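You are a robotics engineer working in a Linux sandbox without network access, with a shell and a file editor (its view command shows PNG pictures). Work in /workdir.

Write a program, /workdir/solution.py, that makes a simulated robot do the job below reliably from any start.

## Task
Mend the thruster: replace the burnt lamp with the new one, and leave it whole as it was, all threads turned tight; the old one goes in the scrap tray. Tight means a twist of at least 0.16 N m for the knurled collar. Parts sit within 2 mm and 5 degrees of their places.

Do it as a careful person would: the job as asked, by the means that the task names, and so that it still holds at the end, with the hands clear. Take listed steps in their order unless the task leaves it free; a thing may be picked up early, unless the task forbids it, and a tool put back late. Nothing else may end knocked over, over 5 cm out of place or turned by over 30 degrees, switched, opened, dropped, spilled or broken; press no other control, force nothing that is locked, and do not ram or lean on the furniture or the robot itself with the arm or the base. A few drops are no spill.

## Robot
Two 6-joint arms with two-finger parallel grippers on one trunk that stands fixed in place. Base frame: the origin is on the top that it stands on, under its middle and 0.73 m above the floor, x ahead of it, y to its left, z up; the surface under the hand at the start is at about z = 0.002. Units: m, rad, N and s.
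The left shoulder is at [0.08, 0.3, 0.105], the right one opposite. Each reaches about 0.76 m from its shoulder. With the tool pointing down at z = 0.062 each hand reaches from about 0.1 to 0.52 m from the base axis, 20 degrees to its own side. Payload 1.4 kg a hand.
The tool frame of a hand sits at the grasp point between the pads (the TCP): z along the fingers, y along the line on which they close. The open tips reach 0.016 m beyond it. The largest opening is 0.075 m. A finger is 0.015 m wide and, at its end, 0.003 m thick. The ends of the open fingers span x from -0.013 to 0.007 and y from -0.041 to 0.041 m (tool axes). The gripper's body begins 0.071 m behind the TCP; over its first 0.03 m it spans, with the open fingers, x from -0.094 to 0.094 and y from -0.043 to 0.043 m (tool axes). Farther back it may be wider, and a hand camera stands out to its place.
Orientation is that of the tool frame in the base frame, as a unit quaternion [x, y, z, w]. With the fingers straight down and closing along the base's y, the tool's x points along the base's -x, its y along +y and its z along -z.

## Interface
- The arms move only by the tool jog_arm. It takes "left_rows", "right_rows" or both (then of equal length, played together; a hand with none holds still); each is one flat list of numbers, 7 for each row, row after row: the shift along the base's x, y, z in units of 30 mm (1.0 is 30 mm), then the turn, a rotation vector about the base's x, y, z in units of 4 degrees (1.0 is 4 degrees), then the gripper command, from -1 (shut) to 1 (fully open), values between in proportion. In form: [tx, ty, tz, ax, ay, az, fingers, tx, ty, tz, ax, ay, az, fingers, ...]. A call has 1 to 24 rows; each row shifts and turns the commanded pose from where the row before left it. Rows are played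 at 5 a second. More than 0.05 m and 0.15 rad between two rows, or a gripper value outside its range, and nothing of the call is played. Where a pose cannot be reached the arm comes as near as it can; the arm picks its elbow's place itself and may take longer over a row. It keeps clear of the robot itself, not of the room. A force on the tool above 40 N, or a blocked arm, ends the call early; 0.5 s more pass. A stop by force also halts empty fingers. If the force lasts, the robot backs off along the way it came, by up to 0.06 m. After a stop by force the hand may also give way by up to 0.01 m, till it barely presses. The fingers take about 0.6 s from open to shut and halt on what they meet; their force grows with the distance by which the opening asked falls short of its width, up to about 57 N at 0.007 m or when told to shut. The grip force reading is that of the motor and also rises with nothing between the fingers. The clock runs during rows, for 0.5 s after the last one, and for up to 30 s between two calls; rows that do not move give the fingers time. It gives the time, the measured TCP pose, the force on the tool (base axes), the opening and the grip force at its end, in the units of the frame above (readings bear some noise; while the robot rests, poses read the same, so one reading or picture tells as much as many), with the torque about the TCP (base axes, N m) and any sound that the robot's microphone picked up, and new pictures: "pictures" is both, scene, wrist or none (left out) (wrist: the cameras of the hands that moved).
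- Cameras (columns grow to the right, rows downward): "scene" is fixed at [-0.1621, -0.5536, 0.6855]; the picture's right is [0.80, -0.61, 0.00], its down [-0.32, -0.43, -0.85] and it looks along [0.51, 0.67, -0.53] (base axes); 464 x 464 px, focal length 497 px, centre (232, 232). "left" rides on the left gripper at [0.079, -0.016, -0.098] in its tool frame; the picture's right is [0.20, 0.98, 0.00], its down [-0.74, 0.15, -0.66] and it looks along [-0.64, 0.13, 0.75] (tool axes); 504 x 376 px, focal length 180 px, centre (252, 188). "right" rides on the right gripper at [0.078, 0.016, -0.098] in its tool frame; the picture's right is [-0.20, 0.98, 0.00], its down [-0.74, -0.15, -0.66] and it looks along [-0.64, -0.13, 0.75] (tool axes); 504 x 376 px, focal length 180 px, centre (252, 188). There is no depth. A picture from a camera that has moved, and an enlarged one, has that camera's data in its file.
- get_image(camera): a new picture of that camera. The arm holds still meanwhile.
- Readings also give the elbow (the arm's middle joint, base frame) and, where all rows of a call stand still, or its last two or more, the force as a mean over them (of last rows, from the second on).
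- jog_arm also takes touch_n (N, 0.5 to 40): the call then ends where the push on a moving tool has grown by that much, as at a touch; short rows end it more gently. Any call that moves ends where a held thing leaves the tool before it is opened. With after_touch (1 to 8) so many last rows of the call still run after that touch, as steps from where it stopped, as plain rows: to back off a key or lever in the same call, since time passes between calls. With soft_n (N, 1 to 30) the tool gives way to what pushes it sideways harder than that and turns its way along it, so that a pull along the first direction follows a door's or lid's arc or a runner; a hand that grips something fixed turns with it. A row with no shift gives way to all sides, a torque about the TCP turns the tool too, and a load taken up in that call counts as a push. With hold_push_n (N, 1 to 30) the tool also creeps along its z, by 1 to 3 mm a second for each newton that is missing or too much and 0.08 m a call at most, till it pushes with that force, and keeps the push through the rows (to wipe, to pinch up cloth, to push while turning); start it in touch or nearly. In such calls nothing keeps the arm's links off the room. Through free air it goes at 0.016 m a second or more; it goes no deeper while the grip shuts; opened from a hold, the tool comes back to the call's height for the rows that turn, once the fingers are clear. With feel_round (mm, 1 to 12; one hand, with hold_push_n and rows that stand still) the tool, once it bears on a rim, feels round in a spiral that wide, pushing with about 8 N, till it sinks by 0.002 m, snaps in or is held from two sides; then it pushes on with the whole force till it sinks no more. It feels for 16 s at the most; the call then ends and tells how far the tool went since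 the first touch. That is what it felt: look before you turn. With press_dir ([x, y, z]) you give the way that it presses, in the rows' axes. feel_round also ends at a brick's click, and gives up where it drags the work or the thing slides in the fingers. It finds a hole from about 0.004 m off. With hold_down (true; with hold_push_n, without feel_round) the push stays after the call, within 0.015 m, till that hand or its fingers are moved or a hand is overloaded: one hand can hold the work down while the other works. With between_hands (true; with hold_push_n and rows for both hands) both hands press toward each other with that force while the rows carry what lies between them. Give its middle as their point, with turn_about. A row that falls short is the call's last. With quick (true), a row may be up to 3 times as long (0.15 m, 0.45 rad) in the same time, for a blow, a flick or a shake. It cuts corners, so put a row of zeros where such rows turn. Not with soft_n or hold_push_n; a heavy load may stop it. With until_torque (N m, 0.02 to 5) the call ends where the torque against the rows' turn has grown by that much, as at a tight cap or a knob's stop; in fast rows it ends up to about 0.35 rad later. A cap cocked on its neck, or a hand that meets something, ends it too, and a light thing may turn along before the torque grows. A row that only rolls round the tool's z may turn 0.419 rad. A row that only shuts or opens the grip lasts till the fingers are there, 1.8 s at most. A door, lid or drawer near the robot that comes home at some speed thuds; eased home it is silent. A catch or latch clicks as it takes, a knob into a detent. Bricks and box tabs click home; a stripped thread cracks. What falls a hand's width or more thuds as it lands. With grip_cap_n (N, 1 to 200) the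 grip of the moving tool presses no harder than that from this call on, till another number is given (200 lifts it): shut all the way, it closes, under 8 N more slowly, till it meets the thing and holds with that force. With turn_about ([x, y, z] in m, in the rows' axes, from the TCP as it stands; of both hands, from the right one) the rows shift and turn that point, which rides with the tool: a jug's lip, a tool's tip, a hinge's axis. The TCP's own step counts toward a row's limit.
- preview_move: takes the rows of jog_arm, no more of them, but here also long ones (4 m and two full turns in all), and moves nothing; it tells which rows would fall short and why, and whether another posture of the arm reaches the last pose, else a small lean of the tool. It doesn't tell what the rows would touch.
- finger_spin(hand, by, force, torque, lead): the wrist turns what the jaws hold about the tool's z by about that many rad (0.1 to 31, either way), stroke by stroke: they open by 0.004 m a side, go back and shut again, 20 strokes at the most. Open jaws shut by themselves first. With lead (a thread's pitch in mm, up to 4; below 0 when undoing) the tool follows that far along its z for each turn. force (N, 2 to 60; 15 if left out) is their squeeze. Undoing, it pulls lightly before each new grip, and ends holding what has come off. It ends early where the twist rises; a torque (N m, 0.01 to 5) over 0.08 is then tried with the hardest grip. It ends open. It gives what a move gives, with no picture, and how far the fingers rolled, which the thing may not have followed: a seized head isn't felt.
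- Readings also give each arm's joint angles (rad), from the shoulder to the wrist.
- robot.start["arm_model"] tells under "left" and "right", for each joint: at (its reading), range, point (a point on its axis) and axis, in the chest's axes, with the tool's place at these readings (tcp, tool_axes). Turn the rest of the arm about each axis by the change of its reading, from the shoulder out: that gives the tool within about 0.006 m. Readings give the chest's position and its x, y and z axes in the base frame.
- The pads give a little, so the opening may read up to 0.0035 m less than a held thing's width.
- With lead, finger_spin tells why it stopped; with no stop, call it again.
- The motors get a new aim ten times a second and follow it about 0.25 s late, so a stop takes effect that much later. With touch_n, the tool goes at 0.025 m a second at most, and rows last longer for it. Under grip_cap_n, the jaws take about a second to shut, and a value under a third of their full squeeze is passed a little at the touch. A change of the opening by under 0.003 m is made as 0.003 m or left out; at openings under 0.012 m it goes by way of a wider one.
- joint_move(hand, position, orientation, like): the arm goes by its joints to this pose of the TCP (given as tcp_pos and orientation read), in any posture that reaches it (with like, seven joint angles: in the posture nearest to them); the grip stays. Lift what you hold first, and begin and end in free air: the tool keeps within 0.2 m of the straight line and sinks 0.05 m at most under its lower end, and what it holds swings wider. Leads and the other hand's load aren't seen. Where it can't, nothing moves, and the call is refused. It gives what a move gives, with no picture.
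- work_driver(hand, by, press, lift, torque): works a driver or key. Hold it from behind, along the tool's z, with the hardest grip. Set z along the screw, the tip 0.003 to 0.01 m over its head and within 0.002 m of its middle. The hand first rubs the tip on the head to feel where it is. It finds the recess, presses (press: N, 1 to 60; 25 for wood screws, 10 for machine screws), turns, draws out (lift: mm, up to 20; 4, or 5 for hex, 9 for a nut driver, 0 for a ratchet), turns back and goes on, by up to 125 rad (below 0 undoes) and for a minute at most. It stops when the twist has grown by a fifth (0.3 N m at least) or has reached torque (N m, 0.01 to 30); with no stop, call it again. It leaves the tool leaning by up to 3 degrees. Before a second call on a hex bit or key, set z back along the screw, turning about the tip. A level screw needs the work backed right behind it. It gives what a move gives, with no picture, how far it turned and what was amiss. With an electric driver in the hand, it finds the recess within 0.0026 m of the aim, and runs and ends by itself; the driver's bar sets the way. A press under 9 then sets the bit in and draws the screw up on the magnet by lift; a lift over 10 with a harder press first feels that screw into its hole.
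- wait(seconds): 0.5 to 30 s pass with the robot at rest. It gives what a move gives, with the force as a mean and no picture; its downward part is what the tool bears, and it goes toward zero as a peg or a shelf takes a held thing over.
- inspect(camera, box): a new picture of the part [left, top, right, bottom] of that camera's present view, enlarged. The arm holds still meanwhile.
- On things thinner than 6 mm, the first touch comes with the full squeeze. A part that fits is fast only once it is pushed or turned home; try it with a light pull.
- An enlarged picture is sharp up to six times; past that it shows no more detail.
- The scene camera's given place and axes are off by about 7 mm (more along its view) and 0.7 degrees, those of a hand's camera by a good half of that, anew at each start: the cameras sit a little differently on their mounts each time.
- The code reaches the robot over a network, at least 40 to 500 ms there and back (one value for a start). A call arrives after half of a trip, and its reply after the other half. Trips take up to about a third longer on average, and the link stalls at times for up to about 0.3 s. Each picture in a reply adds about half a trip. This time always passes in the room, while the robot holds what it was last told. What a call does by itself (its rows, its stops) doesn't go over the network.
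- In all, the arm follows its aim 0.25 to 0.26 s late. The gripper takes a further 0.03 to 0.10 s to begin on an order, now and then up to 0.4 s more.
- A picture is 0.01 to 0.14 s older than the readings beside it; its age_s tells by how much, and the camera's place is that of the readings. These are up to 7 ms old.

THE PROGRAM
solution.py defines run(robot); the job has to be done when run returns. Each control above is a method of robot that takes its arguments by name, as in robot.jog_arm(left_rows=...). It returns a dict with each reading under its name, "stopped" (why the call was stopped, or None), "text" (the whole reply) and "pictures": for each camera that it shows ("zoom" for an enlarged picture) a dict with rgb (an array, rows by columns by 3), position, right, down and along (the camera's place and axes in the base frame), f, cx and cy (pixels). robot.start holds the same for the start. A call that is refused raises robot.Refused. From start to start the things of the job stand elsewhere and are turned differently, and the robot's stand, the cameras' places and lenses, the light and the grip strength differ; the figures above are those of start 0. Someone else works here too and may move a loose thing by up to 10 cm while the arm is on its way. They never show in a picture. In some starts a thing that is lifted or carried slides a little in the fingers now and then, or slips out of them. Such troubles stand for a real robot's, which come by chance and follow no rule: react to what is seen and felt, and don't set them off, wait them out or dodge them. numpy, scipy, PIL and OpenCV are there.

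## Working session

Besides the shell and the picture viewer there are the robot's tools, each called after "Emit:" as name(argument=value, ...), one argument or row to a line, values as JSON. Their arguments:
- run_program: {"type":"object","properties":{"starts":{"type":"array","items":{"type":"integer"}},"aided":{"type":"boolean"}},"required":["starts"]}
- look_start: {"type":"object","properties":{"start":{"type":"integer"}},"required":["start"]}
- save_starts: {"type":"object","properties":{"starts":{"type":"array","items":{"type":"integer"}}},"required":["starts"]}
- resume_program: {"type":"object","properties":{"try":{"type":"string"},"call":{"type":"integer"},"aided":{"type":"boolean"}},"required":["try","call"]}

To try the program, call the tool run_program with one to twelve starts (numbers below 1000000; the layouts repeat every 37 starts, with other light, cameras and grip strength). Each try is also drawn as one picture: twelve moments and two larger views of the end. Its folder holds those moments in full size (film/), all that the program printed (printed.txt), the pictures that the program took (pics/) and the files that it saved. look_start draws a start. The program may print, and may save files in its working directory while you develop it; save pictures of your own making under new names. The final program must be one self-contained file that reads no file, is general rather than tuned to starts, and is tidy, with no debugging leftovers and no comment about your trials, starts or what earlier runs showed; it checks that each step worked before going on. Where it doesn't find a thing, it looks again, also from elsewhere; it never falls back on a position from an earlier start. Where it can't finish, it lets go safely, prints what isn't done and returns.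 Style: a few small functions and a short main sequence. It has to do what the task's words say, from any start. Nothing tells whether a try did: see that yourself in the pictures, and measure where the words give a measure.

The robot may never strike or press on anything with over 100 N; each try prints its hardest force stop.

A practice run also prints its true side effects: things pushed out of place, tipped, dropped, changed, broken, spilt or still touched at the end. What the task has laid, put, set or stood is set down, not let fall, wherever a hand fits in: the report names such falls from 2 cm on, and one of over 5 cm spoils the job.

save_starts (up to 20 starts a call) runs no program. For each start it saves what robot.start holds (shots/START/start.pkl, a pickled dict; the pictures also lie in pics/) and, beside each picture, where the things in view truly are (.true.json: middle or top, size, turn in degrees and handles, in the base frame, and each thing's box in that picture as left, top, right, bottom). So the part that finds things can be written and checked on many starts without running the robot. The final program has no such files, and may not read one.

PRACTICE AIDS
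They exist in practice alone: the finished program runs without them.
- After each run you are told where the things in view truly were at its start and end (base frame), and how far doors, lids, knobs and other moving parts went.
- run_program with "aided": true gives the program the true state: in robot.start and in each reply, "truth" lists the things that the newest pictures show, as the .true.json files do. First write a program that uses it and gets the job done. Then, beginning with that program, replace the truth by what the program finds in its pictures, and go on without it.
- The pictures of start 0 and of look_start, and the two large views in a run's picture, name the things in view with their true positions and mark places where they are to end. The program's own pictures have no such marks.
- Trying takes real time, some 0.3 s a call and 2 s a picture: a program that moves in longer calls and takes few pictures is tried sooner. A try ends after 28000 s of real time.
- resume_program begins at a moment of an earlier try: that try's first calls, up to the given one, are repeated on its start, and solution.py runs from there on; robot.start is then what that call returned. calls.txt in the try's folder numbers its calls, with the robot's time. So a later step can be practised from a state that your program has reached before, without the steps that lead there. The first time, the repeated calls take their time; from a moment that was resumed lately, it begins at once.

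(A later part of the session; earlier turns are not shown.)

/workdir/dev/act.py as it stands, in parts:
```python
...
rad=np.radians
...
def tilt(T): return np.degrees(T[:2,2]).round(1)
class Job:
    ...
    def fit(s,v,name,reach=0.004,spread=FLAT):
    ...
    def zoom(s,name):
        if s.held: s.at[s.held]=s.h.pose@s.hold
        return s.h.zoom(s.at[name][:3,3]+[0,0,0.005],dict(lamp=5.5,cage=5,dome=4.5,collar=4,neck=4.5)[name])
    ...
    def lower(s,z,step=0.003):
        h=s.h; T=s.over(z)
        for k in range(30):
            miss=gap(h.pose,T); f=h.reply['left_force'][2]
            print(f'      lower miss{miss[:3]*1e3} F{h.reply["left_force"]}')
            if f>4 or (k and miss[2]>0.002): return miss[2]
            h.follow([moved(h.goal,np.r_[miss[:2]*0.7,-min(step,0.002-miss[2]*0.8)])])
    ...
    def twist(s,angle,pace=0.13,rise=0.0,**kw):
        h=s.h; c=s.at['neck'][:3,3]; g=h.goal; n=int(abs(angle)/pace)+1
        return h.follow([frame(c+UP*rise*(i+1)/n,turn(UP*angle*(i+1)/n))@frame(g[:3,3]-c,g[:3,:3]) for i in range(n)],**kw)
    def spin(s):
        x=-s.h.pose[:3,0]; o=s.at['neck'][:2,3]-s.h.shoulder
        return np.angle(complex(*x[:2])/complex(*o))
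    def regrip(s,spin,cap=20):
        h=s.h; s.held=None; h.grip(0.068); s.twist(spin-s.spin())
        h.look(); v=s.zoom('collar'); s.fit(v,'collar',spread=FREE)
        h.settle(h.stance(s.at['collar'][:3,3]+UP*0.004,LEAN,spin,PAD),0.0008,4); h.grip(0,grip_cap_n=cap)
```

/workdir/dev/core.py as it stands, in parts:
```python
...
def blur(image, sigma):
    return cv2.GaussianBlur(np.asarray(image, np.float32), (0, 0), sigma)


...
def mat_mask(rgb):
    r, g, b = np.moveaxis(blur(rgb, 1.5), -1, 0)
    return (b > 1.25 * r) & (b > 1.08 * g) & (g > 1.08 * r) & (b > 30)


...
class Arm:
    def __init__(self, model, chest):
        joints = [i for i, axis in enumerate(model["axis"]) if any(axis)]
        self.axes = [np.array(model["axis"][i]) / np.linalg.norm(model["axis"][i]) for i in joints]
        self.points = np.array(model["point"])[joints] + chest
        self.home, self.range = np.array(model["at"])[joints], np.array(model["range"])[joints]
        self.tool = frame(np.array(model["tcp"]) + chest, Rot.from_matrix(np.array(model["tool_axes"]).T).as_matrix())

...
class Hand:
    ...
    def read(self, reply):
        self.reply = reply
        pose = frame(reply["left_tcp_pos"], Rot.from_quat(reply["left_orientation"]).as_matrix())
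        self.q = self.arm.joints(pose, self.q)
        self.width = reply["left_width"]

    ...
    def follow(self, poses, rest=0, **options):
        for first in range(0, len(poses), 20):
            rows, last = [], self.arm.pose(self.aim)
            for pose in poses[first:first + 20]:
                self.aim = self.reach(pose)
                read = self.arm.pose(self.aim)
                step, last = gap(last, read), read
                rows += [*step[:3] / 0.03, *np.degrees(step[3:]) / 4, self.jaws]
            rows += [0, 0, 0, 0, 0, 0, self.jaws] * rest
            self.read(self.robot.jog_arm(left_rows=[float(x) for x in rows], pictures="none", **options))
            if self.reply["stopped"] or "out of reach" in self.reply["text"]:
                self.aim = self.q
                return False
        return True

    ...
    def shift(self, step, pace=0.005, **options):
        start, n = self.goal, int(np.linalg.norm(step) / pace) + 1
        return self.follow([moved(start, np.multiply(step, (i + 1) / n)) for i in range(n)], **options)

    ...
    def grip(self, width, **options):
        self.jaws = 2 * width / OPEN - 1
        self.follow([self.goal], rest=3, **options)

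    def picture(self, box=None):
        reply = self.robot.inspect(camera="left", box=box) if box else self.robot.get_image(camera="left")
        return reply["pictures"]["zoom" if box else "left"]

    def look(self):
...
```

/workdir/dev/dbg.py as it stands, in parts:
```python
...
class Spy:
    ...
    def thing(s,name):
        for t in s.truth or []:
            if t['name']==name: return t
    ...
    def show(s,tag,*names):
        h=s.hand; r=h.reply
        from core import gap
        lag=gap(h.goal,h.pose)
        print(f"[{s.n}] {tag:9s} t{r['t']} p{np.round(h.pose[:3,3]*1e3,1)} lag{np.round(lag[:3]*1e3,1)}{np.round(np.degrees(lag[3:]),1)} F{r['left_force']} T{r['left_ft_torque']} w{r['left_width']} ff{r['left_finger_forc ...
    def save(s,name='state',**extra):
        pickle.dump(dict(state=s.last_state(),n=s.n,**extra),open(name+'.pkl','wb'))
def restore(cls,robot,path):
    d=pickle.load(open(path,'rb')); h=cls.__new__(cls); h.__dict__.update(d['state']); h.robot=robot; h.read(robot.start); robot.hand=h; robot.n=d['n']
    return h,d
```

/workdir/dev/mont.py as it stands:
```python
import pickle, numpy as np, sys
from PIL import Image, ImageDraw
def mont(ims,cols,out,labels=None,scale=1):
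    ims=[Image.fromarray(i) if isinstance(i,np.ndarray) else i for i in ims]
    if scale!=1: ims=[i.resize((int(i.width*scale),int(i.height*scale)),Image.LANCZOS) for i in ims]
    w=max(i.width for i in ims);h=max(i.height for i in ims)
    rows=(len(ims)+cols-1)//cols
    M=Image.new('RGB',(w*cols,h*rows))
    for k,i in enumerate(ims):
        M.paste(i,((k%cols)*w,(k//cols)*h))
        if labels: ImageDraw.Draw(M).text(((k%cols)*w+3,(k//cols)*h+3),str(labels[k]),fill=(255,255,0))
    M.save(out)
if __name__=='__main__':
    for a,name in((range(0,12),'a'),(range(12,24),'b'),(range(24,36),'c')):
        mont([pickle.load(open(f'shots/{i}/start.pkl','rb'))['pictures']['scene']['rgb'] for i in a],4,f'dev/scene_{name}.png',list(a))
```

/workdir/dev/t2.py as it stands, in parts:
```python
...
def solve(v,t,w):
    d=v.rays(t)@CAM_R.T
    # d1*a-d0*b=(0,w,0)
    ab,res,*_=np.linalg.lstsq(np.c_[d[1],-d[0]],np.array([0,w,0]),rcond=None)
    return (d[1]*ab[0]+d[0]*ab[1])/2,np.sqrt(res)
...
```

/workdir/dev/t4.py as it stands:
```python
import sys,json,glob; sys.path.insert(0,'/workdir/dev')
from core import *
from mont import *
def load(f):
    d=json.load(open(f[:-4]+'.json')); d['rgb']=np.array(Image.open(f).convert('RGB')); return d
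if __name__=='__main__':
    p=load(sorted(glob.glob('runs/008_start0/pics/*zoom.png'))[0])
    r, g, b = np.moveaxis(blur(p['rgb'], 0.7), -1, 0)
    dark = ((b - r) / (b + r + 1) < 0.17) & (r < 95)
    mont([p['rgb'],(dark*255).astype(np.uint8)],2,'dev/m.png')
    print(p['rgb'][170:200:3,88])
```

```bash
cd /workdir; cat > solution.py <<'EOF'
import sys; sys.path.insert(0,'/workdir/dev')
from act import *
from dbg import *
np.set_printoptions(precision=2)
def run(robot):
    robot=Spy(robot); h,d=restore(Hand,robot,'/workdir/runs/018_start0/state.pkl')
    j=Job(h,d['at']); j.hold=d['hold']; j.loud=True
    N=('collar','body')
    j.twist(rad(-100),rise=-0.0005,until_torque=0.2); robot.show('stroke',*N)
    j.regrip(rad(60)); robot.show('regrip',*N); robot.save('state_a',at=j.at,hold=j.hold)
    for k in range(28):
        j.twist(rad(-4)); r=h.reply; print(robot.n,round(np.degrees(j.spin()),1),r['left_ft_torque'],robot.thing('knurled collar')['yaw'],robot.thing('thruster body')['yaw'])
    h.look(); j.fit(j.zoom('collar'),'collar',spread=FREE); h.grip(0.068); h.shift([0,0,0.05],0.01); print(robot.thing('knurled collar'))
EOF
```

```text
(no output)
```

Emit:
resume_program(
  try="018_start0",
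  call=566,
  aided=true,
)

```text
start 0: the program ran to its end; ended at 913 s after 38 calls; force stops 0; side effects: none; picture: runs/019_start0/film.png
truly, at the start (base frame, m): thruster body middle [0.353, 0.081, 0.058], turned -97.0 degrees; lamp middle [0.339, -0.018, 0.012], turned 142.0 degrees; thruster dome middle [0.353, 0.081, 0.132], turned -97.0 degrees; knurled collar middle [0.353, 0.081, 0.114], turned -97.0 degrees; scrap top [0.3, 0.283, 0.006], turned -90.0 degrees; landing leg middle [0.441, -0.263, 0.044], turned 180.0 degrees; landing leg middle [0.441, -0.219, 0.044], turned -180.0 degrees; white fuel tank middle [0.34, -0.262, 0.024], turned -90.0 degrees; orange fuel tank middle [0.34, -0.202, 0.024], turned -90.0 degrees; scrap tray middle [0.3, 0.283, 0.013], turned -90.0 degrees; landing leg middle [0.441, -0.175, 0.044], turned -180.0 degrees; moon base middle [0.37, -0.412, 0.037], turned -90.0 degrees; orange fuel tank middle [0.27, -0.262, 0.024], turned -90.0 degrees; landing leg middle [0.441, -0.131, 0.044], turned -180.0 degrees; leaflet middle [0.64, 0.198, 0.133], turned -89.0 degrees; leaflet middle [0.644, -0.442, 0.133], turned -90.0 degrees
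truly, at the end (base frame, m): thruster body middle [0.351, 0.086, 0.058], turned -108.0 degrees; thruster dome middle [0.351, 0.085, 0.132], turned -113.0 degrees; knurled collar middle [0.351, 0.086, 0.114], turned -55.0 degrees; burnt lamp middle [0.3, 0.282, 0.016], turned -66.0 degrees; scrap top [0.3, 0.283, 0.006], turned -90.0 degrees; landing leg middle [0.441, -0.263, 0.044], turned 180.0 degrees; landing leg middle [0.441, -0.219, 0.044], turned -180.0 degrees; white fuel tank middle [0.34, -0.262, 0.024], turned -90.0 degrees; orange fuel tank middle [0.34, -0.202, 0.024], turned -90.0 degrees; landing leg middle [0.441, -0.175, 0.044], turned -180.0 degrees; moon base middle [0.37, -0.412, 0.037], turned -90.0 degrees; orange fuel tank middle [0.27, -0.262, 0.024], turned -90.0 degrees; landing leg middle [0.441, -0.131, 0.044], turned -180.0 degrees; scrap tray middle [0.3, 0.283, 0.013], turned -90.0 degrees; leaflet middle [0.644, -0.442, 0.133], turned -90.0 degrees; leaflet middle [0.64, 0.198, 0.133], turned -89.0 degrees
[567] stroke    t864.8 p[349.   80.9 125. ] lag[-4.1 -1.8 -0.3][-0.3  0.5  0.5] F[-4.4, -0.8, -0.3] T[0.0, -0.13, 0.0] w0.0544 ff16.9 body[0.352, 0.081, 0.058]y-94t0 collar[0.352, 0.081, 0.114]y-13t0
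      fit collar [352.23  78.35 106.6 ] tilt[0.  0.1] d[-0.08 -0.03 -0.58] sc0.72
   settle 0 [-0.1  0.3 -0.4]
[572] regrip    t874.8 p[348.9  76.8 126.2] lag[-0.  -0.7  0.8][ 0.  -0.2  0.1] F[-0.1, 0.2, 0.7] T[0.05, 0.05, -0.02] w0.054 ff16.2 body[0.352, 0.081, 0.058]y-94t0 collar[0.352, 0.081, 0.114]y-13t0
573 56.0 [0.04, 0.02, 0.08] -16.0 -94.0
574 52.6 [-0.15, -0.06, 0.1] -20.0 -94.0
575 48.7 [-0.12, -0.08, 0.11] -23.0 -94.0
576 44.9 [-0.14, -0.05, 0.23] -27.0 -94.0
577 41.4 [-0.12, -0.01, 0.2] -30.0 -94.0
578 37.2 [0.11, 0.07, 0.31] -34.0 -94.0
579 33.5 [-0.03, -0.04, 0.25] -37.0 -94.0
580 29.8 [0.08, -0.03, 0.44] -41.0 -94.0
581 26.6 [0.12, -0.01, 0.35] -43.0 -96.0
582 22.8 [0.04, -0.02, 0.5] -43.0 -96.0
583 18.6 [0.06, 0.0, 0.44] -43.0 -96.0
584 14.0 [0.02, 0.01, 0.2] -43.0 -96.0
585 9.4 [-0.03, 0.04, 0.21] -43.0 -96.0
586 6.1 [0.01, 0.0, 0.43] -43.0 -96.0
587 2.9 [0.05, 0.0, 0.43] -44.0 -97.0
588 -1.0 [0.04, 0.01, 0.57] -45.0 -98.0
589 -5.0 [0.09, -0.07, 0.46] -45.0 -98.0
590 -9.7 [0.0, 0.01, 0.38] -45.0 -98.0
591 -14.5 [0.0, -0.03, 0.23] -45.0 -98.0
592 -18.3 [0.11, -0.1, 0.4] -45.0 -98.0
593 -21.2 [0.09, -0.06, 0.48] -46.0 -99.0
594 -25.3 [0.06, -0.12, 0.43] -48.0 -101.0
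595 -29.1 [0.06, -0.11, 0.44] -50.0 -104.0
596 -33.1 [0.01, -0.12, 0.42] -53.0 -106.0
597 -37.2 [0.07, -0.15, 0.36] -54.0 -108.0
598 -42.6 [-0.02, -0.03, 0.21] -55.0 -108.0
599 -46.9 [0.0, -0.07, 0.24] -55.0 -108.0
600 -50.1 [-0.01, -0.11, 0.34] -55.0 -108.0
      fit collar [352.02  77.55 103.68] tilt[-0.   0.2] d[-0.21 -0.8  -2.92] sc0.34
{'name': 'knurled collar', 'centre': [0.351, 0.086, 0.114], 'size': [0.055, 0.055, 0.016], 'yaw': -55.0, 'tilt': 0, 'foot_top_z': [0.106, 0.122]}
```

```bash
cd /workdir; cut -c1-230 runs/010_start0/printed.txt | tail -14; sed -n 1,60p runs/010_start0/solution.py | tail -28; cat runs/009_start0/solution.py | tail -22
```

```text
(np.float32(0.9881219), np.int64(454)) [ 1.6778 -3.3712  3.9531 -4.4421 -0.7484 -0.2162]
[18] at        t22.2 p[349.7  83.7 124.5] lag[-1.1 -0.7 -1.7][0.2 0.3 0. ] F[0.4, 0.2, -0.2] T[-0.04, 0.03, -0.02] w0.0751 ff0.0 
collar top px [253.3309 179.9919]
[20] back      t25.5 p[352.3  85.4 125.9] lag[-1.2  0.2  1.5][-0.2 -0.3  0.2] F[-1.6, 1.2, 0.3] T[0.03, -0.05, 0.03] w0.0751 ff0.1 body[0.353, 0.081, 0.058]y-97t0 collar[0.353, 0.081, 0.114]y-97t0
[21] grip      t28.6 p[351.5  84.9 124.5] lag[-2.  -0.2  0. ][ 0.1  0.3 -0. ] F[-0.7, 0.5, 0.6] T[0.04, 0.14, 0.03] w0.0548 ff16.3 
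[22] turn      t32.9 p[348.7  77.  125.3] lag[-0.5 -2.4  0.2][-0.5 -0.1 -0.2] F[-0.5, 1.4, -0.7] T[-0.16, -0.05, -0.05] w0.0548 ff15.5 dome[0.353, 0.081, 0.132]y-97t0 collar[0.353, 0.081, 0.115]y21t0
[47] pull      t113.9 p[348.5  77.5 126.1] lag[-0.7 -1.9 -9. ][-0.2  0.3 -0.3] F[-1.4, -0.6, -4.4] T[-0.16, -0.03, -0.02] w0.0544 ff16.2 dome[0.353, 0.081, 0.132]y-97t0 collar[0.353, 0.081, 0.119]y17t0
[53] pull      t130.1 p[348.2  77.2 126.2] lag[-1.  -2.2 -9.7][-0.4  0.3 -0.3] F[-1.3, 0.6, -4.6] T[-0.11, -0.08, -0.05] w0.0548 ff16.9 dome[0.353, 0.081, 0.132]y-97t0 collar[0.353, 0.081, 0.119]y137t0
[59] pull      t145.9 p[348.2  77.4 126.2] lag[ -1.   -2.  -10.3][-0.5  0.3 -0.3] F[-1.6, 1.4, -4.5] T[-0.24, -0.13, -0.03] w0.054 ff16.7 dome[0.353, 0.081, 0.132]y-97t0 collar[0.353, 0.081, 0.12]y-103t0
[65] pull      t161.8 p[347.5  78.4 130.4] lag[-1.7 -1.  -6.8][-0.5  0.5 -0.3] F[-1.6, 0.6, -0.9] T[0.0, 0.03, 0.0] w0.0544 ff16.4 dome[0.352, 0.082, 0.132]y-97t0 collar[0.352, 0.082, 0.126]y17t2
(np.float32(0.98961246), np.int64(483)) [ 1.8524 -3.4612  4.0856 -4.5711 -0.5219 -0.0477]
[69] lift      t167.2 p[349.1  83.6 137.3] lag[-0.6  0.1 -8.1][0.5 0.1 0.4] F[-1.4, -0.4, -2.1] T[-0.03, 0.01, 0.0] w0.0544 ff16.1 dome[0.354, 0.082, 0.132]y-100t2 collar[0.355, 0.083, 0.133]y-43t1
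[70] lift      t168.7 p[348.9  84.  152.6] lag[-0.8  0.5 -7.8][ 0.3 -0.2  0.5] F[-0.5, 0.7, -1.0] T[0.03, 0.01, 0.0] w0.0544 ff16.4 dome[0.353, 0.082, 0.132]y-99t0 collar[0.354, 0.083, 0.149]y-43t0
[71] lift      t170.4 p[349.   83.4 168.7] lag[-0.6 -0.  -6.8][ 0.3 -0.3  0.4] F[-0.5, 0.1, -1.3] T[-0.04, 0.0, 0.02] w0.0544 ff16.5 dome[0.353, 0.082, 0.132]y-99t0 collar[0.354, 0.083, 0.164]y-43t0
    T=h.stance(np.r_[c[:2],0.109],L,point=PAD)
    h.move(T,0.012); v=h.look(); print(v.quality,np.degrees(h.bias)); h.settle(T); robot.show('at')
    v=h.zoom(c+[0,0,0.01],3)
    print('collar top px',v.pixel(c+[0,0,0.008]))
    S=rad(60)
    def arc(a,b,z,z2,**kw):
        n=int(abs(b-a)/0.13)+1
        return h.follow([h.stance(np.r_[c[:2],z+(z2-z)*(i+1)/n],L,a+(b-a)*(i+1)/n,PAD) for i in range(n)],**kw)
    z=0.109; a=0
    for k in range(16):
        arc(a,-S,z,z); 
        if k==0: robot.show('back','collar','body')
        h.grip(0,grip_cap_n=20)
        if k==0: robot.show('grip')
        arc(-S,S,z,z+0.00067); a=S
        z+=0.00067
        if k==0: robot.show('turn','collar','dome')
        if k>5:
            h.move(h.stance(np.r_[c[:2],z+0.006],L,S,PAD),0.005); robot.show('pull','collar','dome')
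            if robot.thing('knurled collar')['centre'][2]>z+0.005+0.003: break
            h.move(h.stance(np.r_[c[:2],z],L,S,PAD),0.005)
        h.grip(0.068)
    arc(S,0,z+0.006,z+0.006)
    v=h.look(); print(v.quality,np.degrees(h.bias)); h.zoom(c+[0,0,0.01],3)
    for zz in (0.13,0.145,0.16):
        h.move(h.stance(np.r_[c[:2],zz],L,0,PAD),0.005); robot.show('lift','collar','dome')
    v=h.look(); h.zoom(c+[0,0,0.03],2.5)
    robot.save(c=c,z=z)
import sys; sys.path.insert(0,'/workdir/dev')
from core import *
from dbg import *
rad=np.radians
def run(robot):
    robot=Spy(robot); h=Hand(robot); robot.hand=h
    h.origin=np.array([0.03,0.02])
    p=h.pose[:3,3]
    log=[]
    h.move(h.stance(np.r_[p[:2],0.21],rad(20)))
    for az,r,L in ((-35,0.15,12),(-60,0.15,12),(-5,0.15,12)):
        h.move(h.stance(np.r_[h.shoulder+r*np.array([np.cos(rad(az)),np.sin(rad(az))]),0.2],rad(L)))
        v=h.look(); print(v.quality,np.degrees(h.bias))
        log.append((v,robot.truth))
        h.calibrate()
    for az,r,L in ((-5,0.22,5),(-20,0.22,5),(-40,0.22,5)):
        h.move(h.stance(np.r_[h.shoulder+r*np.array([np.cos(rad(az)),np.sin(rad(az))]),0.18],rad(L)))
        h.calibrate()
    pickle.dump(log,open('log.pkl','wb'))
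```

```bash
cd /workdir; cat > dev/t11.py <<'EOF'
import sys,json,glob; sys.path.insert(0,'/workdir/dev')
from t4 import *
np.set_printoptions(precision=2,suppress=True,linewidth=200)
def chroma(rgb):
    l=np.log(np.asarray(rgb,float)+8); return np.stack([l[...,0]-l[...,1],l[...,2]-l[...,1],l.mean(-1)],-1)
R={}; ims=[]
for s in range(37):
    for cam in ('left','scene'):
        f=f'shots/{s}/pics/000_{cam}.png'; im=np.array(Image.open(f).convert('RGB')); C=chroma(blur(im,0.6)); m=mat_mask(im)
        if m.sum()<2000: continue
        ref=np.median(C[m],0); R.setdefault('mat',[]).append(ref)
        for t in json.load(open(f[:-4]+'.true.json'))['things']:
            if 'box' not in t: continue
            x0,y0,x1,y1=t['box']; P=(C[y0:y1,x0:x1]-ref).reshape(-1,3)
            if len(P)<60: continue
            key={'thruster dome':P[:,0]-P[:,1],'scrap tray':P[:,0],'lamp':-P[:,0]-P[:,1],'orange fuel tank':P[:,0]-P[:,1]}.get(t['name'])
            if key is None: continue
            R.setdefault(t['name'],[]).append(np.median(P[key>np.percentile(key,65 if t['name']!='lamp' else 85)],0))
        g=(C[...,0]<-0.15)&(C[...,1]<-0.1)
        if g.sum()>1500: R.setdefault('green mat',[]).append(np.median(C[g],0)-ref)
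        w=(C[...,0]>0.25)&(C[...,1]<-0.25)
        if w.sum()>5000: R.setdefault('wood',[]).append(np.median(C[w],0)-ref)
for k,v in R.items():
    v=np.array(v); print(k,len(v),*np.percentile(v,[0,10,50,90,100],axis=0).T)
mont([Image.open(f'shots/{s}/pics/000_left.png') for s in range(0,36)],6,'dev/m.png',list(range(36)),.62)
EOF
python3 dev/t11.py
```

```text
mat 74 [-0.31 -0.25 -0.22 -0.19 -0.12] [0.14 0.2  0.23 0.25 0.29] [4.36 4.43 4.55 4.63 4.72]
scrap tray 65 [0.98 1.13 1.29 1.39 1.4 ] [-0.43 -0.41 -0.39 -0.35 -0.32] [-0.55 -0.45 -0.22 -0.04  0.08]
wood 72 [0.48 0.5  0.52 0.54 0.54] [-0.67 -0.65 -0.64 -0.58 -0.56] [-0.14 -0.08  0.04  0.23  0.32]
lamp 43 [-0.7  -0.64 -0.52 -0.09  0.19] [-0.82 -0.77 -0.66 -0.33 -0.26] [-1.07 -0.94 -0.6  -0.37  0.91]
thruster dome 50 [0.57 0.86 0.88 0.92 0.96] [-1.39 -1.34 -1.26 -0.87 -0.48] [-0.81 -0.38  0.03  0.12  0.19]
orange fuel tank 55 [0.77 0.8  0.85 0.89 0.94] [-1.41 -1.12 -0.94 -0.86 -0.77] [-0.39 -0.3  -0.01  0.14  0.24]
green mat 37 [-0.12 -0.11 -0.1  -0.09 -0.09] [-0.46 -0.46 -0.45 -0.44 -0.43] [-0.18 -0.07 -0.01  0.04  0.1 ]
```

View /workdir/dev/m.png

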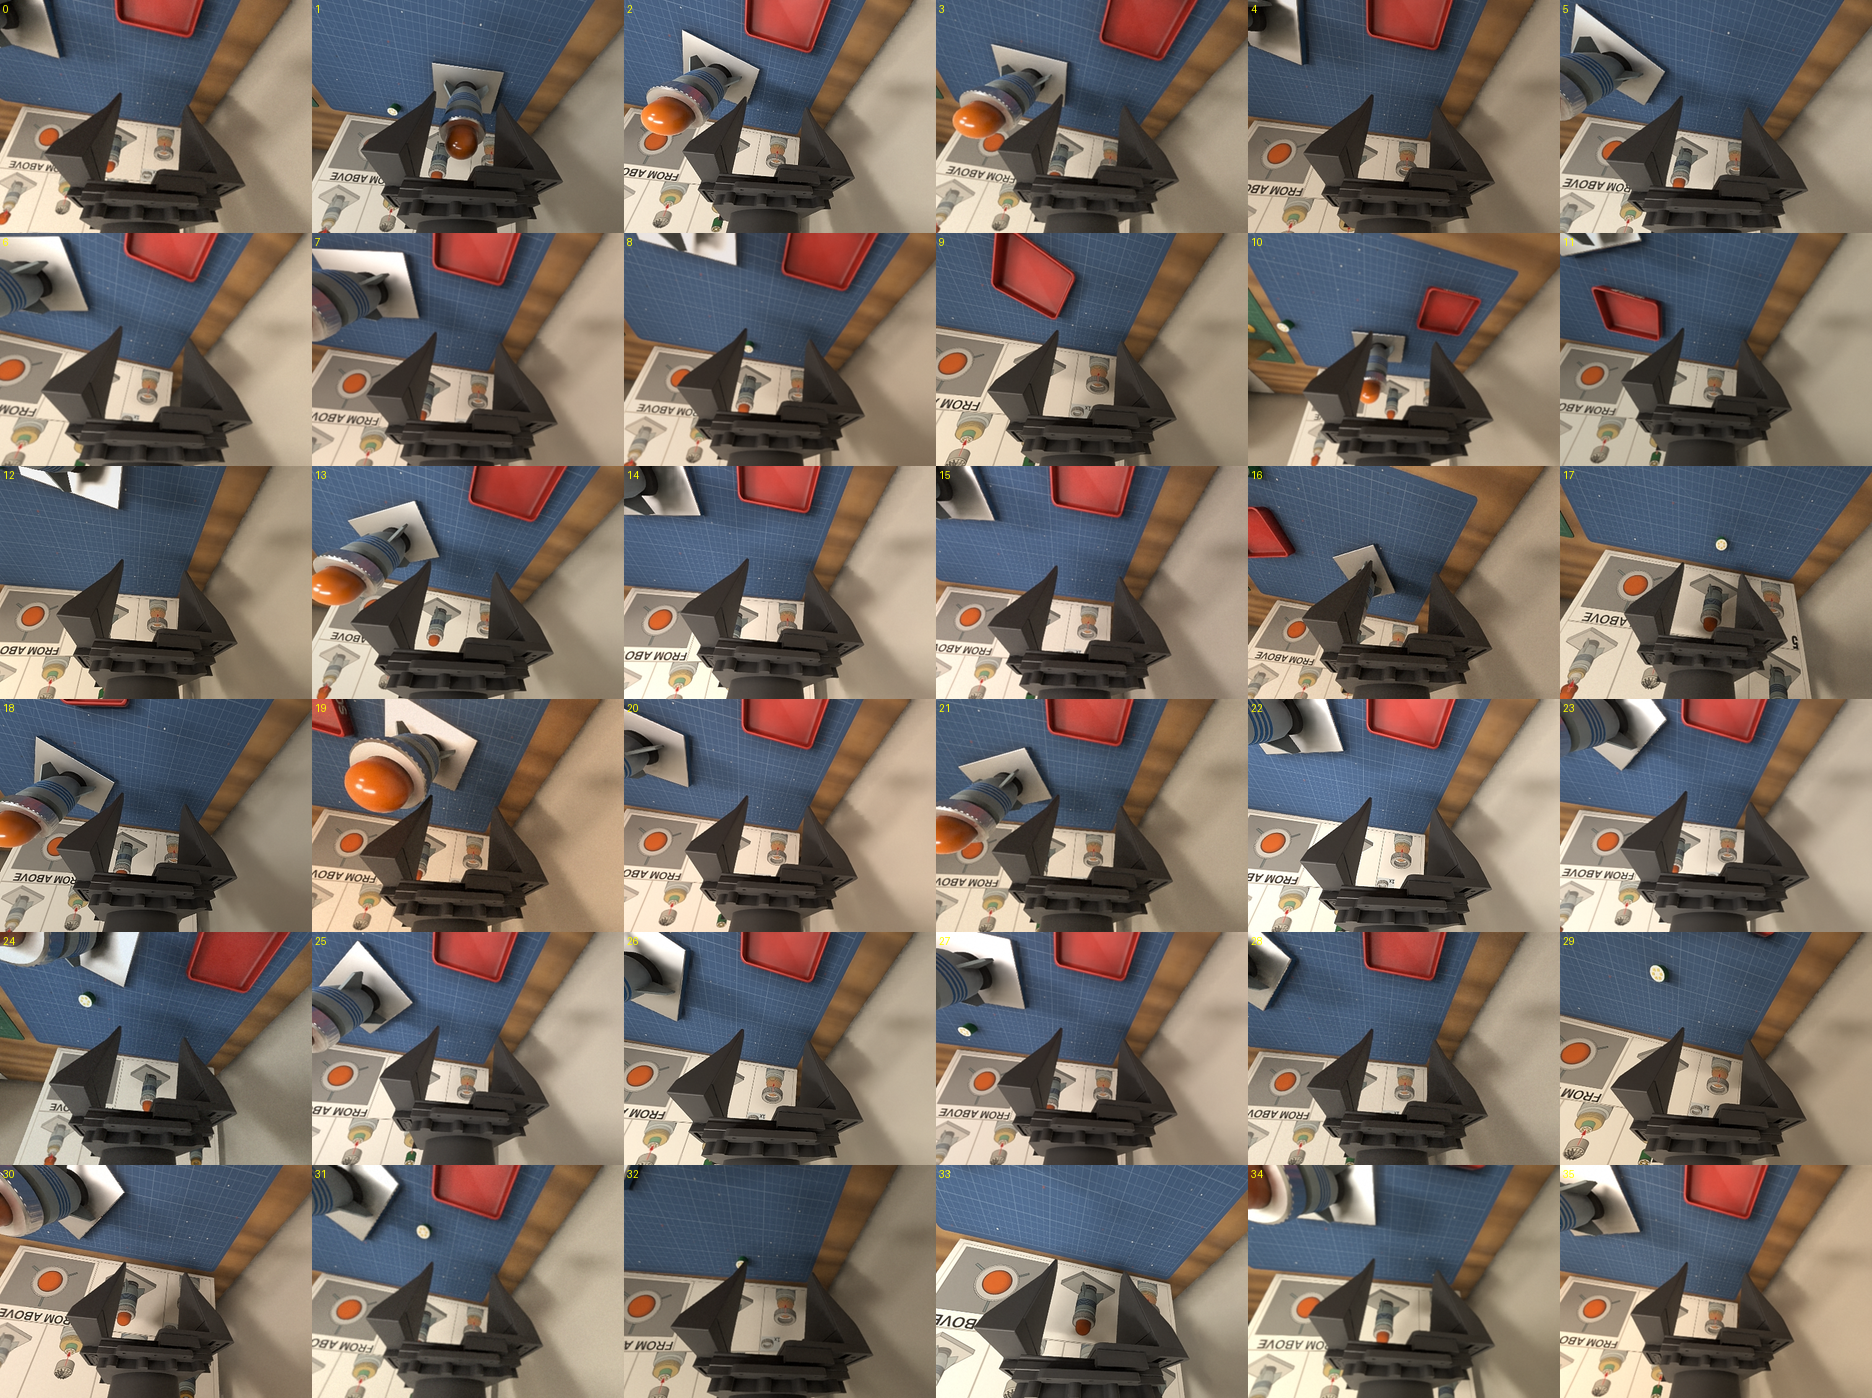

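```bash
cd /workdir; python3 - <<'EOF'
import json,glob,pickle,numpy as np
def boxgap(p,t):
    a=np.radians(t['yaw']); d=np.array(p[:2])-t['centre'][:2]; l=np.array([d@[np.cos(a),np.sin(a)],d@[-np.sin(a),np.cos(a)]])
    return np.linalg.norm(np.maximum(abs(l)-np.array(t['size'][:2])/2,0))
for s in range(37):
    T={}
    for f in glob.glob(f'shots/{s}/pics/*.true.json'):
        for t in json.load(open(f))['things']:
            if t['name']=='leaflet' and t['centre'][1]<-0.1: continue
            T[t['name']]=t
    d=pickle.load(open(f'shots/{s}/start.pkl','rb')); sh=np.array(d['arm_model']['left']['point'][0][:2])+d['chest position'][:2]
    b,l,t=[T.get(k) for k in('thruster body','lamp','scrap tray')]
    pol=lambda o:'%4d,%4d r%3d'%(*(np.array(o['centre'][:2])*1e3),np.linalg.norm(o['centre'][:2]-sh)*1e3) if o else '      -      '
    print(s,'body',pol(b),'lamp',pol(l),'tray',pol(t),'gaps',[round(boxgap(l['centre'],o)*1e3) if l and o else None for o in(b,t)],'leaf',T.get('leaflet',{}).get('centre',[0])[0],'f',d['pictures']['left']['f'],sh.round(3),d['chest position'][2])
EOF
```

```text
0 body  353,  81 r365 lamp  339, -18 r422 tray  300, 283 r240 gaps [40, 251] leaf 0.64 f 180.3 [0.06 0.3 ] 0.105
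1 body  427, 294 r367 lamp  500, 148 r465 tray       -       gaps [92, None] leaf 0.64 f 180.3 [0.06 0.3 ] 0.1049
2 body  413, 191 r369 lamp  308,  59 r345 tray  300, 283 r240 gaps [97, 174] leaf 0.644 f 180.3 [0.06 0.3 ] 0.1051
3 body  427, 184 r384 lamp  303, 160 r280 tray  300, 333 r242 gaps [80, 123] leaf 0.644 f 180.3 [0.06 0.3 ] 0.1049
4 body  340,  82 r354 lamp  300, -17 r397 tray  300, 283 r240 gaps [46, 250] leaf 0.644 f 180.3 [0.06 0.3 ] 0.1051
5 body  407, 135 r384 lamp  274, 268 r216 tray       -       gaps [137, None] leaf 0.64 f 180.3 [0.06 0.3 ] 0.1051
6 body  409, 114 r395 lamp  306, 143 r291 tray  300, 283 r240 gaps [43, 90] leaf 0.644 f 180.3 [0.06 0.3 ] 0.105
7 body  386, 143 r361 lamp  374, -27 r453 tray  300, 283 r240 gaps [105, 262] leaf 0.643 f 180.3 [0.06 0.3 ] 0.1051
8 body  302, 161 r278 lamp  491, 246 r434 tray  300, 333 r242 gaps [147, 155] leaf 0.642 f 180.3 [0.06 0.3 ] 0.1049
9 body  244, 156 r233 lamp  214,  22 r317 tray  364, 203 r319 gaps [77, 176] leaf 0.588 f 180.3 [0.06 0.3 ] 0.1052
10 body  420, 259 r362 lamp  393,  60 r410 tray  300, 383 r253 gaps [136, 278] leaf 0 f 180.3 [0.06 0.3 ] 0.105
11 body  303, 109 r309 lamp  246,   8 r346 tray  437, 146 r407 gaps [47, 174] leaf 0.644 f 180.3 [0.06 0.3 ] 0.1049
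12 body  297, 188 r262 lamp  318,  89 r333 tray  311,   1 r390 gaps [34, 37] leaf 0.636 f 180.3 [0.06 0.3 ] 0.1051
13 body  423, 177 r383 lamp  305, 165 r279 tray  300, 333 r242 gaps [66, 118] leaf 0.649 f 180.3 [0.06 0.3 ] 0.105
14 body  332, 110 r331 lamp  343,   9 r406 tray  300, 283 r240 gaps [42, 224] leaf 0.638 f 180.3 [0.06 0.3 ] 0.1049
15 body  338,  75 r357 lamp  213,  73 r273 tray  300, 283 r240 gaps [79, 167] leaf 0.65 f 180.3 [0.06 0.3 ] 0.1051
16 body  392, 229 r339 lamp  259,  60 r311 tray  356,  24 r404 gaps [144, 44] leaf 0.647 f 180.3 [0.06 0.3 ] 0.1049
17 body  219, 165 r208 lamp  386, 304 r325 tray  200, 383 r162 gaps [142, 149] leaf 0.544 f 180.3 [0.06 0.3 ] 0.1051
18 body  436, 153 r403 lamp  261, 107 r278 tray  271, 199 r233 gaps [109, 48] leaf 0.644 f 180.3 [0.06 0.3 ] 0.1051
19 body  367, 236 r313 lamp  365,  -2 r429 tray  322,  91 r335 gaps [172, 51] leaf 0.642 f 180.3 [0.06 0.3 ] 0.105
20 body  395,  84 r398 lamp  371, -67 r481 tray  300, 283 r240 gaps [93, 302] leaf 0.644 f 180.3 [0.06 0.3 ] 0.1052
21 body  428, 157 r394 lamp  272, 104 r288 tray  300, 283 r240 gaps [119, 129] leaf 0.644 f 180.3 [0.06 0.3 ] 0.1048
22 body  344, 129 r331 lamp  275, -22 r387 tray  300, 283 r240 gaps [91, 255] leaf 0.635 f 180.3 [0.06 0.3 ] 0.1049
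23 body  354, 139 r335 lamp  416,  33 r445 tray  300, 283 r240 gaps [57, 214] leaf 0.642 f 180.3 [0.06 0.3 ] 0.105
24 body  314, 198 r273 lamp  404, 184 r363 tray  300, 383 r254 gaps [46, 162] leaf 0.639 f 180.3 [0.06 0.3 ] 0.105
25 body  413, 129 r392 lamp  338, -42 r440 tray  300, 283 r240 gaps [128, 275] leaf 0.643 f 180.3 [0.06 0.3 ] 0.105
26 body  385, 100 r381 lamp  254,  66 r303 tray  300, 283 r240 gaps [60, 167] leaf 0.639 f 180.3 [0.06 0.3 ] 0.1051
27 body  370, 119 r358 lamp  479,  60 r482 tray  300, 283 r240 gaps [63, 222] leaf 0.646 f 180.3 [0.06 0.3 ] 0.1053
28 body  358,  58 r383 lamp  246,  48 r313 tray  300, 283 r240 gaps [42, 186] leaf 0.644 f 180.3 [0.06 0.3 ] 0.105
29 body  270,  96 r292 lamp  364, 197 r321 tray  250, 283 r190 gaps [85, 82] leaf 0.593 f 180.3 [0.06 0.3 ] 0.105
30 body  339, 162 r311 lamp  149, 247 r103 tray  199, 120 r227 gaps [138, 84] leaf 0.549 f 180.3 [0.06 0.3 ] 0.105
31 body  359, 117 r350 lamp  387, 223 r336 tray  300, 283 r240 gaps [58, 48] leaf 0.643 f 180.3 [0.06 0.3 ] 0.1051
32 body  277, 109 r289 lamp  442, 235 r387 tray  250, 283 r190 gaps [162, 152] leaf 0.594 f 180.3 [0.06 0.3 ] 0.105
33 body  281, 149 r267 lamp  142, 103 r213 tray  200, 383 r162 gaps [101, 231] leaf 0.544 f 180.3 [0.06 0.3 ] 0.1051
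34 body  330, 188 r292 lamp  235, 212 r195 tray  250, 333 r192 gaps [49, 71] leaf 0.596 f 180.3 [0.06 0.3 ] 0.1051
35 body  374,  90 r377 lamp  396, -28 r469 tray  300, 283 r240 gaps [59, 267] leaf 0.644 f 180.3 [0.06 0.3 ] 0.1051
36 body  442, 238 r387 lamp  300,  97 r314 tray  300, 333 r242 gaps [139, 186] leaf 0.637 f 180.3 [0.06 0.3 ] 0.1049
```

```bash
cd /workdir; cat > dev/prog.py <<'EOF'
"""Replaces the thruster's burnt lamp, with the left arm.

The arm's readings are off by degrees, so the hand camera takes its bearings from the ruling of the cutting mat.
The round parts are measured by laying their outlines on enlarged pictures, both at rest and in the hand.
A pose is a 4 x 4 matrix; that of a part sits at the middle of its foot, that of the neck at its top.
"""
from collections import namedtuple

import cv2
import numpy as np
from scipy.optimize import least_squares
from scipy.spatial.transform import Rotation as Rot

MAT_Z, CELL, NECK_Z, TRAY_FLOOR_Z, TRAVEL_Z = 0.002, 0.01, 0.114, 0.0065, 0.178
UP = np.array([0.0, 0.0, 1.0])
PLAN = np.dstack(np.meshgrid(np.arange(0.05, 0.62, 0.002), np.arange(-0.2, 0.48, 0.002), 0.0, indexing="ij"))

# The hand, in the tool's axes. It leans outward at work, since the wrist can't point it straight down that high.
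CAMERA_AT = np.array([0.0786, -0.0164, -0.0975])
CAMERA_AXES = Rot.from_quat([-0.2722, -0.2212, 0.5913, 0.7262]).as_matrix()
TIP_CORNER, PAD = np.array([0.005, 0.0015, 0.016]), np.array([0, 0, 0.016])
HULL = np.array([(x, y, z) for x in np.linspace(-0.094, 0.094, 9) for y in (-0.045, 0, 0.045) for z in (-0.071, -0.13)]
                + [t * CAMERA_AT + (1 - t) * PAD for t in (0.2, 0.4, 0.6, 0.8)])
OPEN, LEAN = 0.075, np.radians(15)

# Colours as log red/green, log blue/green and log brightness, each less the mat's, and how far they may stray.
RED = (1.3, -0.39, -0.2), (0.4, 0.25, 0.9)
ORANGE = (0.88, -1.26, 0.0), (0.3, 0.4, 0.9)
BRASS = (0.5, -1.5, 0.1), (0.25, 0.5, 0.9)
GREEN = (-0.55, -0.7, -0.7), (0.35, 0.3, 0.9)
PALE = (0.27, -0.33, 0.7), (0.2, 0.2, 0.6)
SOOT = (0.42, -0.36, -0.8), (0.3, 0.25, 0.5)

# profile: (radius, height) from the foot's rim up and inward; grip: the pads' ends over the foot;
# seat: the foot over the neck's top in the whole thruster.
Part = namedtuple("Part", "profile colour grip seat")
LAMP = np.array([(10, 0), (10, 18.15), (9.75, 18.7), (0, 18.7)]) / 1000
CAGE = np.array([(15.05, 0), (15.05, 13.95), (13, 13.95)]) / 1000
DOME = np.array([(21.05, 0), (21.05, 3), (18.05, 3)]
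                + [(18.05 * np.cos(a), 18.3 + 16.8 * np.sin(a)) for a in np.radians(range(0, 91, 5))]) / 1000
COLLAR = np.array([(27.5, 0), (27.5, 13.9), (26, 15.5), (18.25, 15.5), (18.25, 13)]) / 1000
NECK = np.array([(22, -8.1), (22, -1.1), (21, 0), (10.25, 0), (10.25, -5)]) / 1000
PARTS = {
    "neck": Part(NECK, BRASS, 0, 0),
    "burnt lamp": Part(LAMP, SOOT, 0.0115, -0.0083),
    "new lamp": Part(LAMP, GREEN, 0.0115, -0.0083),
    "cage": Part(CAGE, PALE, 0.004, 0),
    "dome": Part(DOME, ORANGE, 0.007, 0),
    "collar": Part(COLLAR, PALE, 0.004, -0.0075),
}
THREAD = 0.006


class Trouble(Exception):
    """The job can't go on."""


class Missed(Exception):
    """A part is not where the hand needs it; the step has to begin again."""


# ---------------------------------------------------------------- geometry

def turn(rotvec):
    return Rot.from_rotvec(rotvec).as_matrix()


def frame(place, axes=np.eye(3)):
    pose = np.eye(4)
    pose[:3, :3], pose[:3, 3] = axes, place
    return pose


def apply(pose, points):
    return np.asarray(points) @ pose[:3, :3].T + pose[:3, 3]


def gap(a, b):
    """The shift and the turn that lead from one pose to another."""
    return np.r_[b[:3, 3] - a[:3, 3], Rot.from_matrix(b[:3, :3] @ a[:3, :3].T).as_rotvec()]


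def moved(pose, step):
    step = np.r_[step, 0, 0, 0]
    return frame(pose[:3, 3] + step[:3], turn(step[3:6]) @ pose[:3, :3])


def apart(a, b):
    return np.linalg.norm(np.asarray(a)[..., :2] - np.asarray(b)[..., :2], axis=-1)


# ---------------------------------------------------------------- pictures

def blur(image, sigma):
    return cv2.GaussianBlur(np.asarray(image, np.float32), (0, 0), sigma)


def lookup(image, uv):
    uv = uv.astype(np.float32)
    return cv2.remap(image, uv[..., 0], uv[..., 1], cv2.INTER_LINEAR)


class View:
    """A picture and the pose of its camera."""

    def __init__(self, picture, pose):
        self.rgb, self.f, self.pose = picture["rgb"], picture["f"], pose
        self.centre = np.array([picture["cx"], picture["cy"]]) - 0.5
        self.size = np.array(self.rgb.shape[1::-1])

    def ray(self, uv):
        return self.pose[:3, :3] @ np.r_[(uv - self.centre) / self.f, 1]

    def pixel(self, points):
        local = (np.asarray(points) - self.pose[:3, 3]) @ self.pose[:3, :3]
        return local[..., :2] / np.maximum(local[..., 2:], 1e-3) * self.f + self.centre

    def sample(self, image, points):
        return lookup(np.asarray(image, np.float32), self.pixel(points))

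    def mat(self):
        r, g, b = np.moveaxis(blur(self.rgb, 1.5), -1, 0)
        return (b > 1.22 * r) & (b > 1.06 * g) & (g > 1.04 * r) & (b > 30)

    def likeness(self, colour):
        logs = np.log(blur(self.rgb, 0.6) + 8)
        r, g, b = np.moveaxis(logs - np.median(logs[self.mat()], axis=0), -1, 0)
        return np.exp(-(((np.dstack([r - g, b - g, (r + g + b) / 3]) - colour[0]) / colour[1]) ** 2).sum(-1))


def fit_to_ruling(view, origin):
    """Refines the view's pose on the mat's ruling; origin is a crossing of two bold lines.
    Returns how far the bold lines lie from where origin puts them, or None without a sure fit."""
    mask = cv2.erode(view.mat().astype(np.float32), np.ones((5, 5)))
    grey = np.log(view.rgb.sum(-1) + 30.0)
    lines = mask * np.clip(grey - blur(grey * mask, view.f / 45) / (blur(mask, view.f / 45) + 1e-6), -0.15, 0.25)
    ahead = (view.pose[:3, 3] + 0.3 * view.pose[2, 3] * view.pose[:3, 2])[:2]
    middle = origin + np.round((ahead - origin) / (5 * CELL)) * 5 * CELL
    ticks = np.arange(-240, 240) * CELL / 8
    offsets = np.meshgrid(ticks, ticks, indexing="ij")
    plane = np.dstack([offsets[0] + middle[0], offsets[1] + middle[1], 0 * offsets[0] + MAT_Z])
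    k, nodes = 2 * np.pi / CELL, plane[4::8, 4::8]

    def phase(step, where):
        eye, rays = view.pose[:3, 3] + step[:3], (nodes[where] - view.pose[:3, 3]) @ turn(step[3:]).T
        return k * (eye + rays * (MAT_Z - eye[2]) / rays[:, 2:] - nodes[where])[:, :2]

    for rough in (True, True, False, False):
        flat, seen = view.sample(lines, plane), view.sample(mask, plane)
        good = blur(seen, 6)[4::8, 4::8] > 0.6
        if good.sum() < 60:
            return None
        waves = np.dstack([(blur(flat * np.cos(k * a), 7) - 1j * blur(flat * np.sin(k * a), 7))[4::8, 4::8] * good
                           for a in offsets])
        if rough:  # the change of phase between neighbouring cells doesn't wrap round
            i, j = np.nonzero(good[:-1, :-1])
            near, far = (np.r_[i, i], np.r_[j, j]), (np.r_[i + 1, i], np.r_[j, j + 1])
            wave = waves[far] * waves[near].conj()
            weight, first = np.abs(wave) ** 0.5, np.zeros(6)
            miss = lambda s: np.r_[(weight * (phase(s, far) - phase(s, near) - np.angle(wave))).ravel(), 100 * s[:2]]
        else:
            wave = waves[good]
            mean = np.angle(wave.sum(0))
            weight, first = np.abs(wave), np.r_[mean / k, 0, 0, 0, 0]
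            miss = lambda s: (weight * (phase(s, good) - mean - np.angle(wave / np.exp(1j * mean)))).ravel()
        weight = np.minimum(weight / (np.percentile(weight, 70) + 1e-9), 1)
        fit = least_squares(miss, first, loss="cauchy", f_scale=0.05 if rough else 0.15, x_scale=[0.2] * 3 + [1] * 3)
        view.pose = moved(view.pose, fit.x)
    if (np.abs(wave.sum(0)) < 0.9 * np.abs(wave).sum(0)).any():
        return None
    every_fifth = lambda image, axis: image.sum(axis)[::8].reshape(-1, 5).sum(0)
    bold = np.array([(every_fifth(flat, axis) / (every_fifth(seen, axis) + 1)).argmax() for axis in (1, 0)])
    return ((bold + 2) % 5 - 2) * CELL


def eye_from_fingertips(view, width):
    """The camera's place on the hand, from a view (in the tool's axes) of the dark fingertips over the mat."""
    blue = cv2.resize(blur(view.rgb[..., 2], 0.7), None, fx=4, fy=4, interpolation=cv2.INTER_CUBIC)
    rows, columns = (np.indices(blue.shape) - 1.5) / 4
    middle, half, rays = TIP_CORNER * [1, 0, 1], np.array([0, width / 2 + TIP_CORNER[1], 0]), []
    for side in (-1, 1):
        tip = view.pixel(middle + side * half) + [0, 15]
        for reach in (60, 14):
            near = (abs(columns - tip[0]) < reach) & (abs(rows - tip[1]) < reach)
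            dark = near & (blue <= np.percentile(blue[near], [4, 60]).mean())
            _, labels, stats, _ = cv2.connectedComponentsWithStats(dark.astype(np.uint8))
            finger = labels == 1 + stats[1:, 4].argmax()
            top = rows[finger].min()
            tip = np.array([columns[finger & (rows < top + 2.5)].mean(), top])
        rays.append(view.ray(tip))
    depth, miss = np.linalg.lstsq(np.c_[-rays[0], rays[1]], 2 * half, rcond=None)[:2]
    return middle - depth @ rays / 2 if miss.sum() < 0.001 ** 2 else None


def hidden(profile, points, eye):
    """Which points, given like the eye in a part's axes, lie behind that part."""
    outer = profile[:profile[:, 1].argmax() + 1]
    way = (eye - points) / np.linalg.norm(eye - points, axis=1, keepdims=True)
    path = points[:, None] + way[:, None] * np.geomspace(0.001, 0.08, 50)[:, None]
    solid = np.interp(path[..., 2], outer[:, 1], outer[:, 0], left=0, right=0)
    return (np.hypot(path[..., 0], path[..., 1]) < solid - 0.0002).any(1)


def outline(profile, eye):
    """Points on a round part's rims and flanks as the eye sees them, with their directions, in the part's axes."""
    bearing, distance = np.arctan2(eye[1], eye[0]), np.hypot(*eye[:2])
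    ring = lambda r, z, a: np.c_[r * np.cos(a + bearing), r * np.sin(a + bearing), z + 0 * a]
    points, tangents, last = [], [], np.array([1.0, 0.0])
    for (r, z), side in zip(profile, np.diff(profile, axis=0)):
        n, way = round(np.hypot(*side) * 1000), side / np.hypot(*side)
        a = np.linspace(0, 2 * np.pi, int(r * 6000), endpoint=False)
        facing = [dz * (distance * np.cos(a) - r) > dr * (eye[2] - z) for dr, dz in (last, way)]
        a = a[(facing[0] != facing[1]) | (last @ way < 0.98)]
        points.append(ring(r, z, a))
        tangents.append(ring(1, 0, a + np.pi / 2))
        grazing = (r + (eye[2] - z) * way[0] / way[1]) / distance if way[1] > 0 else 1
        for sign in (-1, 1) if n and abs(grazing) < 1 else ():
            t, a = (np.arange(n) + 0.5) / n, np.full(n, sign * np.arccos(grazing))
            points.append(ring(r + side[0] * t, z + side[1] * t, a))
            tangents.append(ring(*way, a))
        last = way
    return np.vstack(points), np.vstack(tangents)


def trace(view, profile, pose, others):
    """An outline as far as the view shows it: its points in the part's axes, their pixels and normals."""
    eye = view.pose[:3, 3]
    points, tangents = outline(profile, apply(np.linalg.inv(pose), eye))
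    uv = view.pixel(apply(pose, points))
    along = view.pixel(apply(pose, points + 1e-4 * tangents)) - uv
    seen = ((uv > 2) & (uv < view.size - 3)).all(1)
    for other, place in [(profile, pose), *others]:
        back = np.linalg.inv(place)
        seen &= ~hidden(other, apply(back @ pose, points), apply(back, eye))
    normals = along[:, ::-1] * [1, -1] / np.linalg.norm(along, axis=1, keepdims=True)
    return points[seen], uv[seen], normals[seen]


def edges(view, sigma, uv, normals):
    """The change of colour across an outline at the pixels uv[point, trial]."""
    soft = blur(np.sqrt(view.rgb + 10.0) * 20, sigma)
    across, down = (lookup(cv2.Sobel(soft, cv2.CV_32F, *way) / 8, uv) for way in ((1, 0), (0, 1)))
    nx, ny = normals.T[:, :, None, None]
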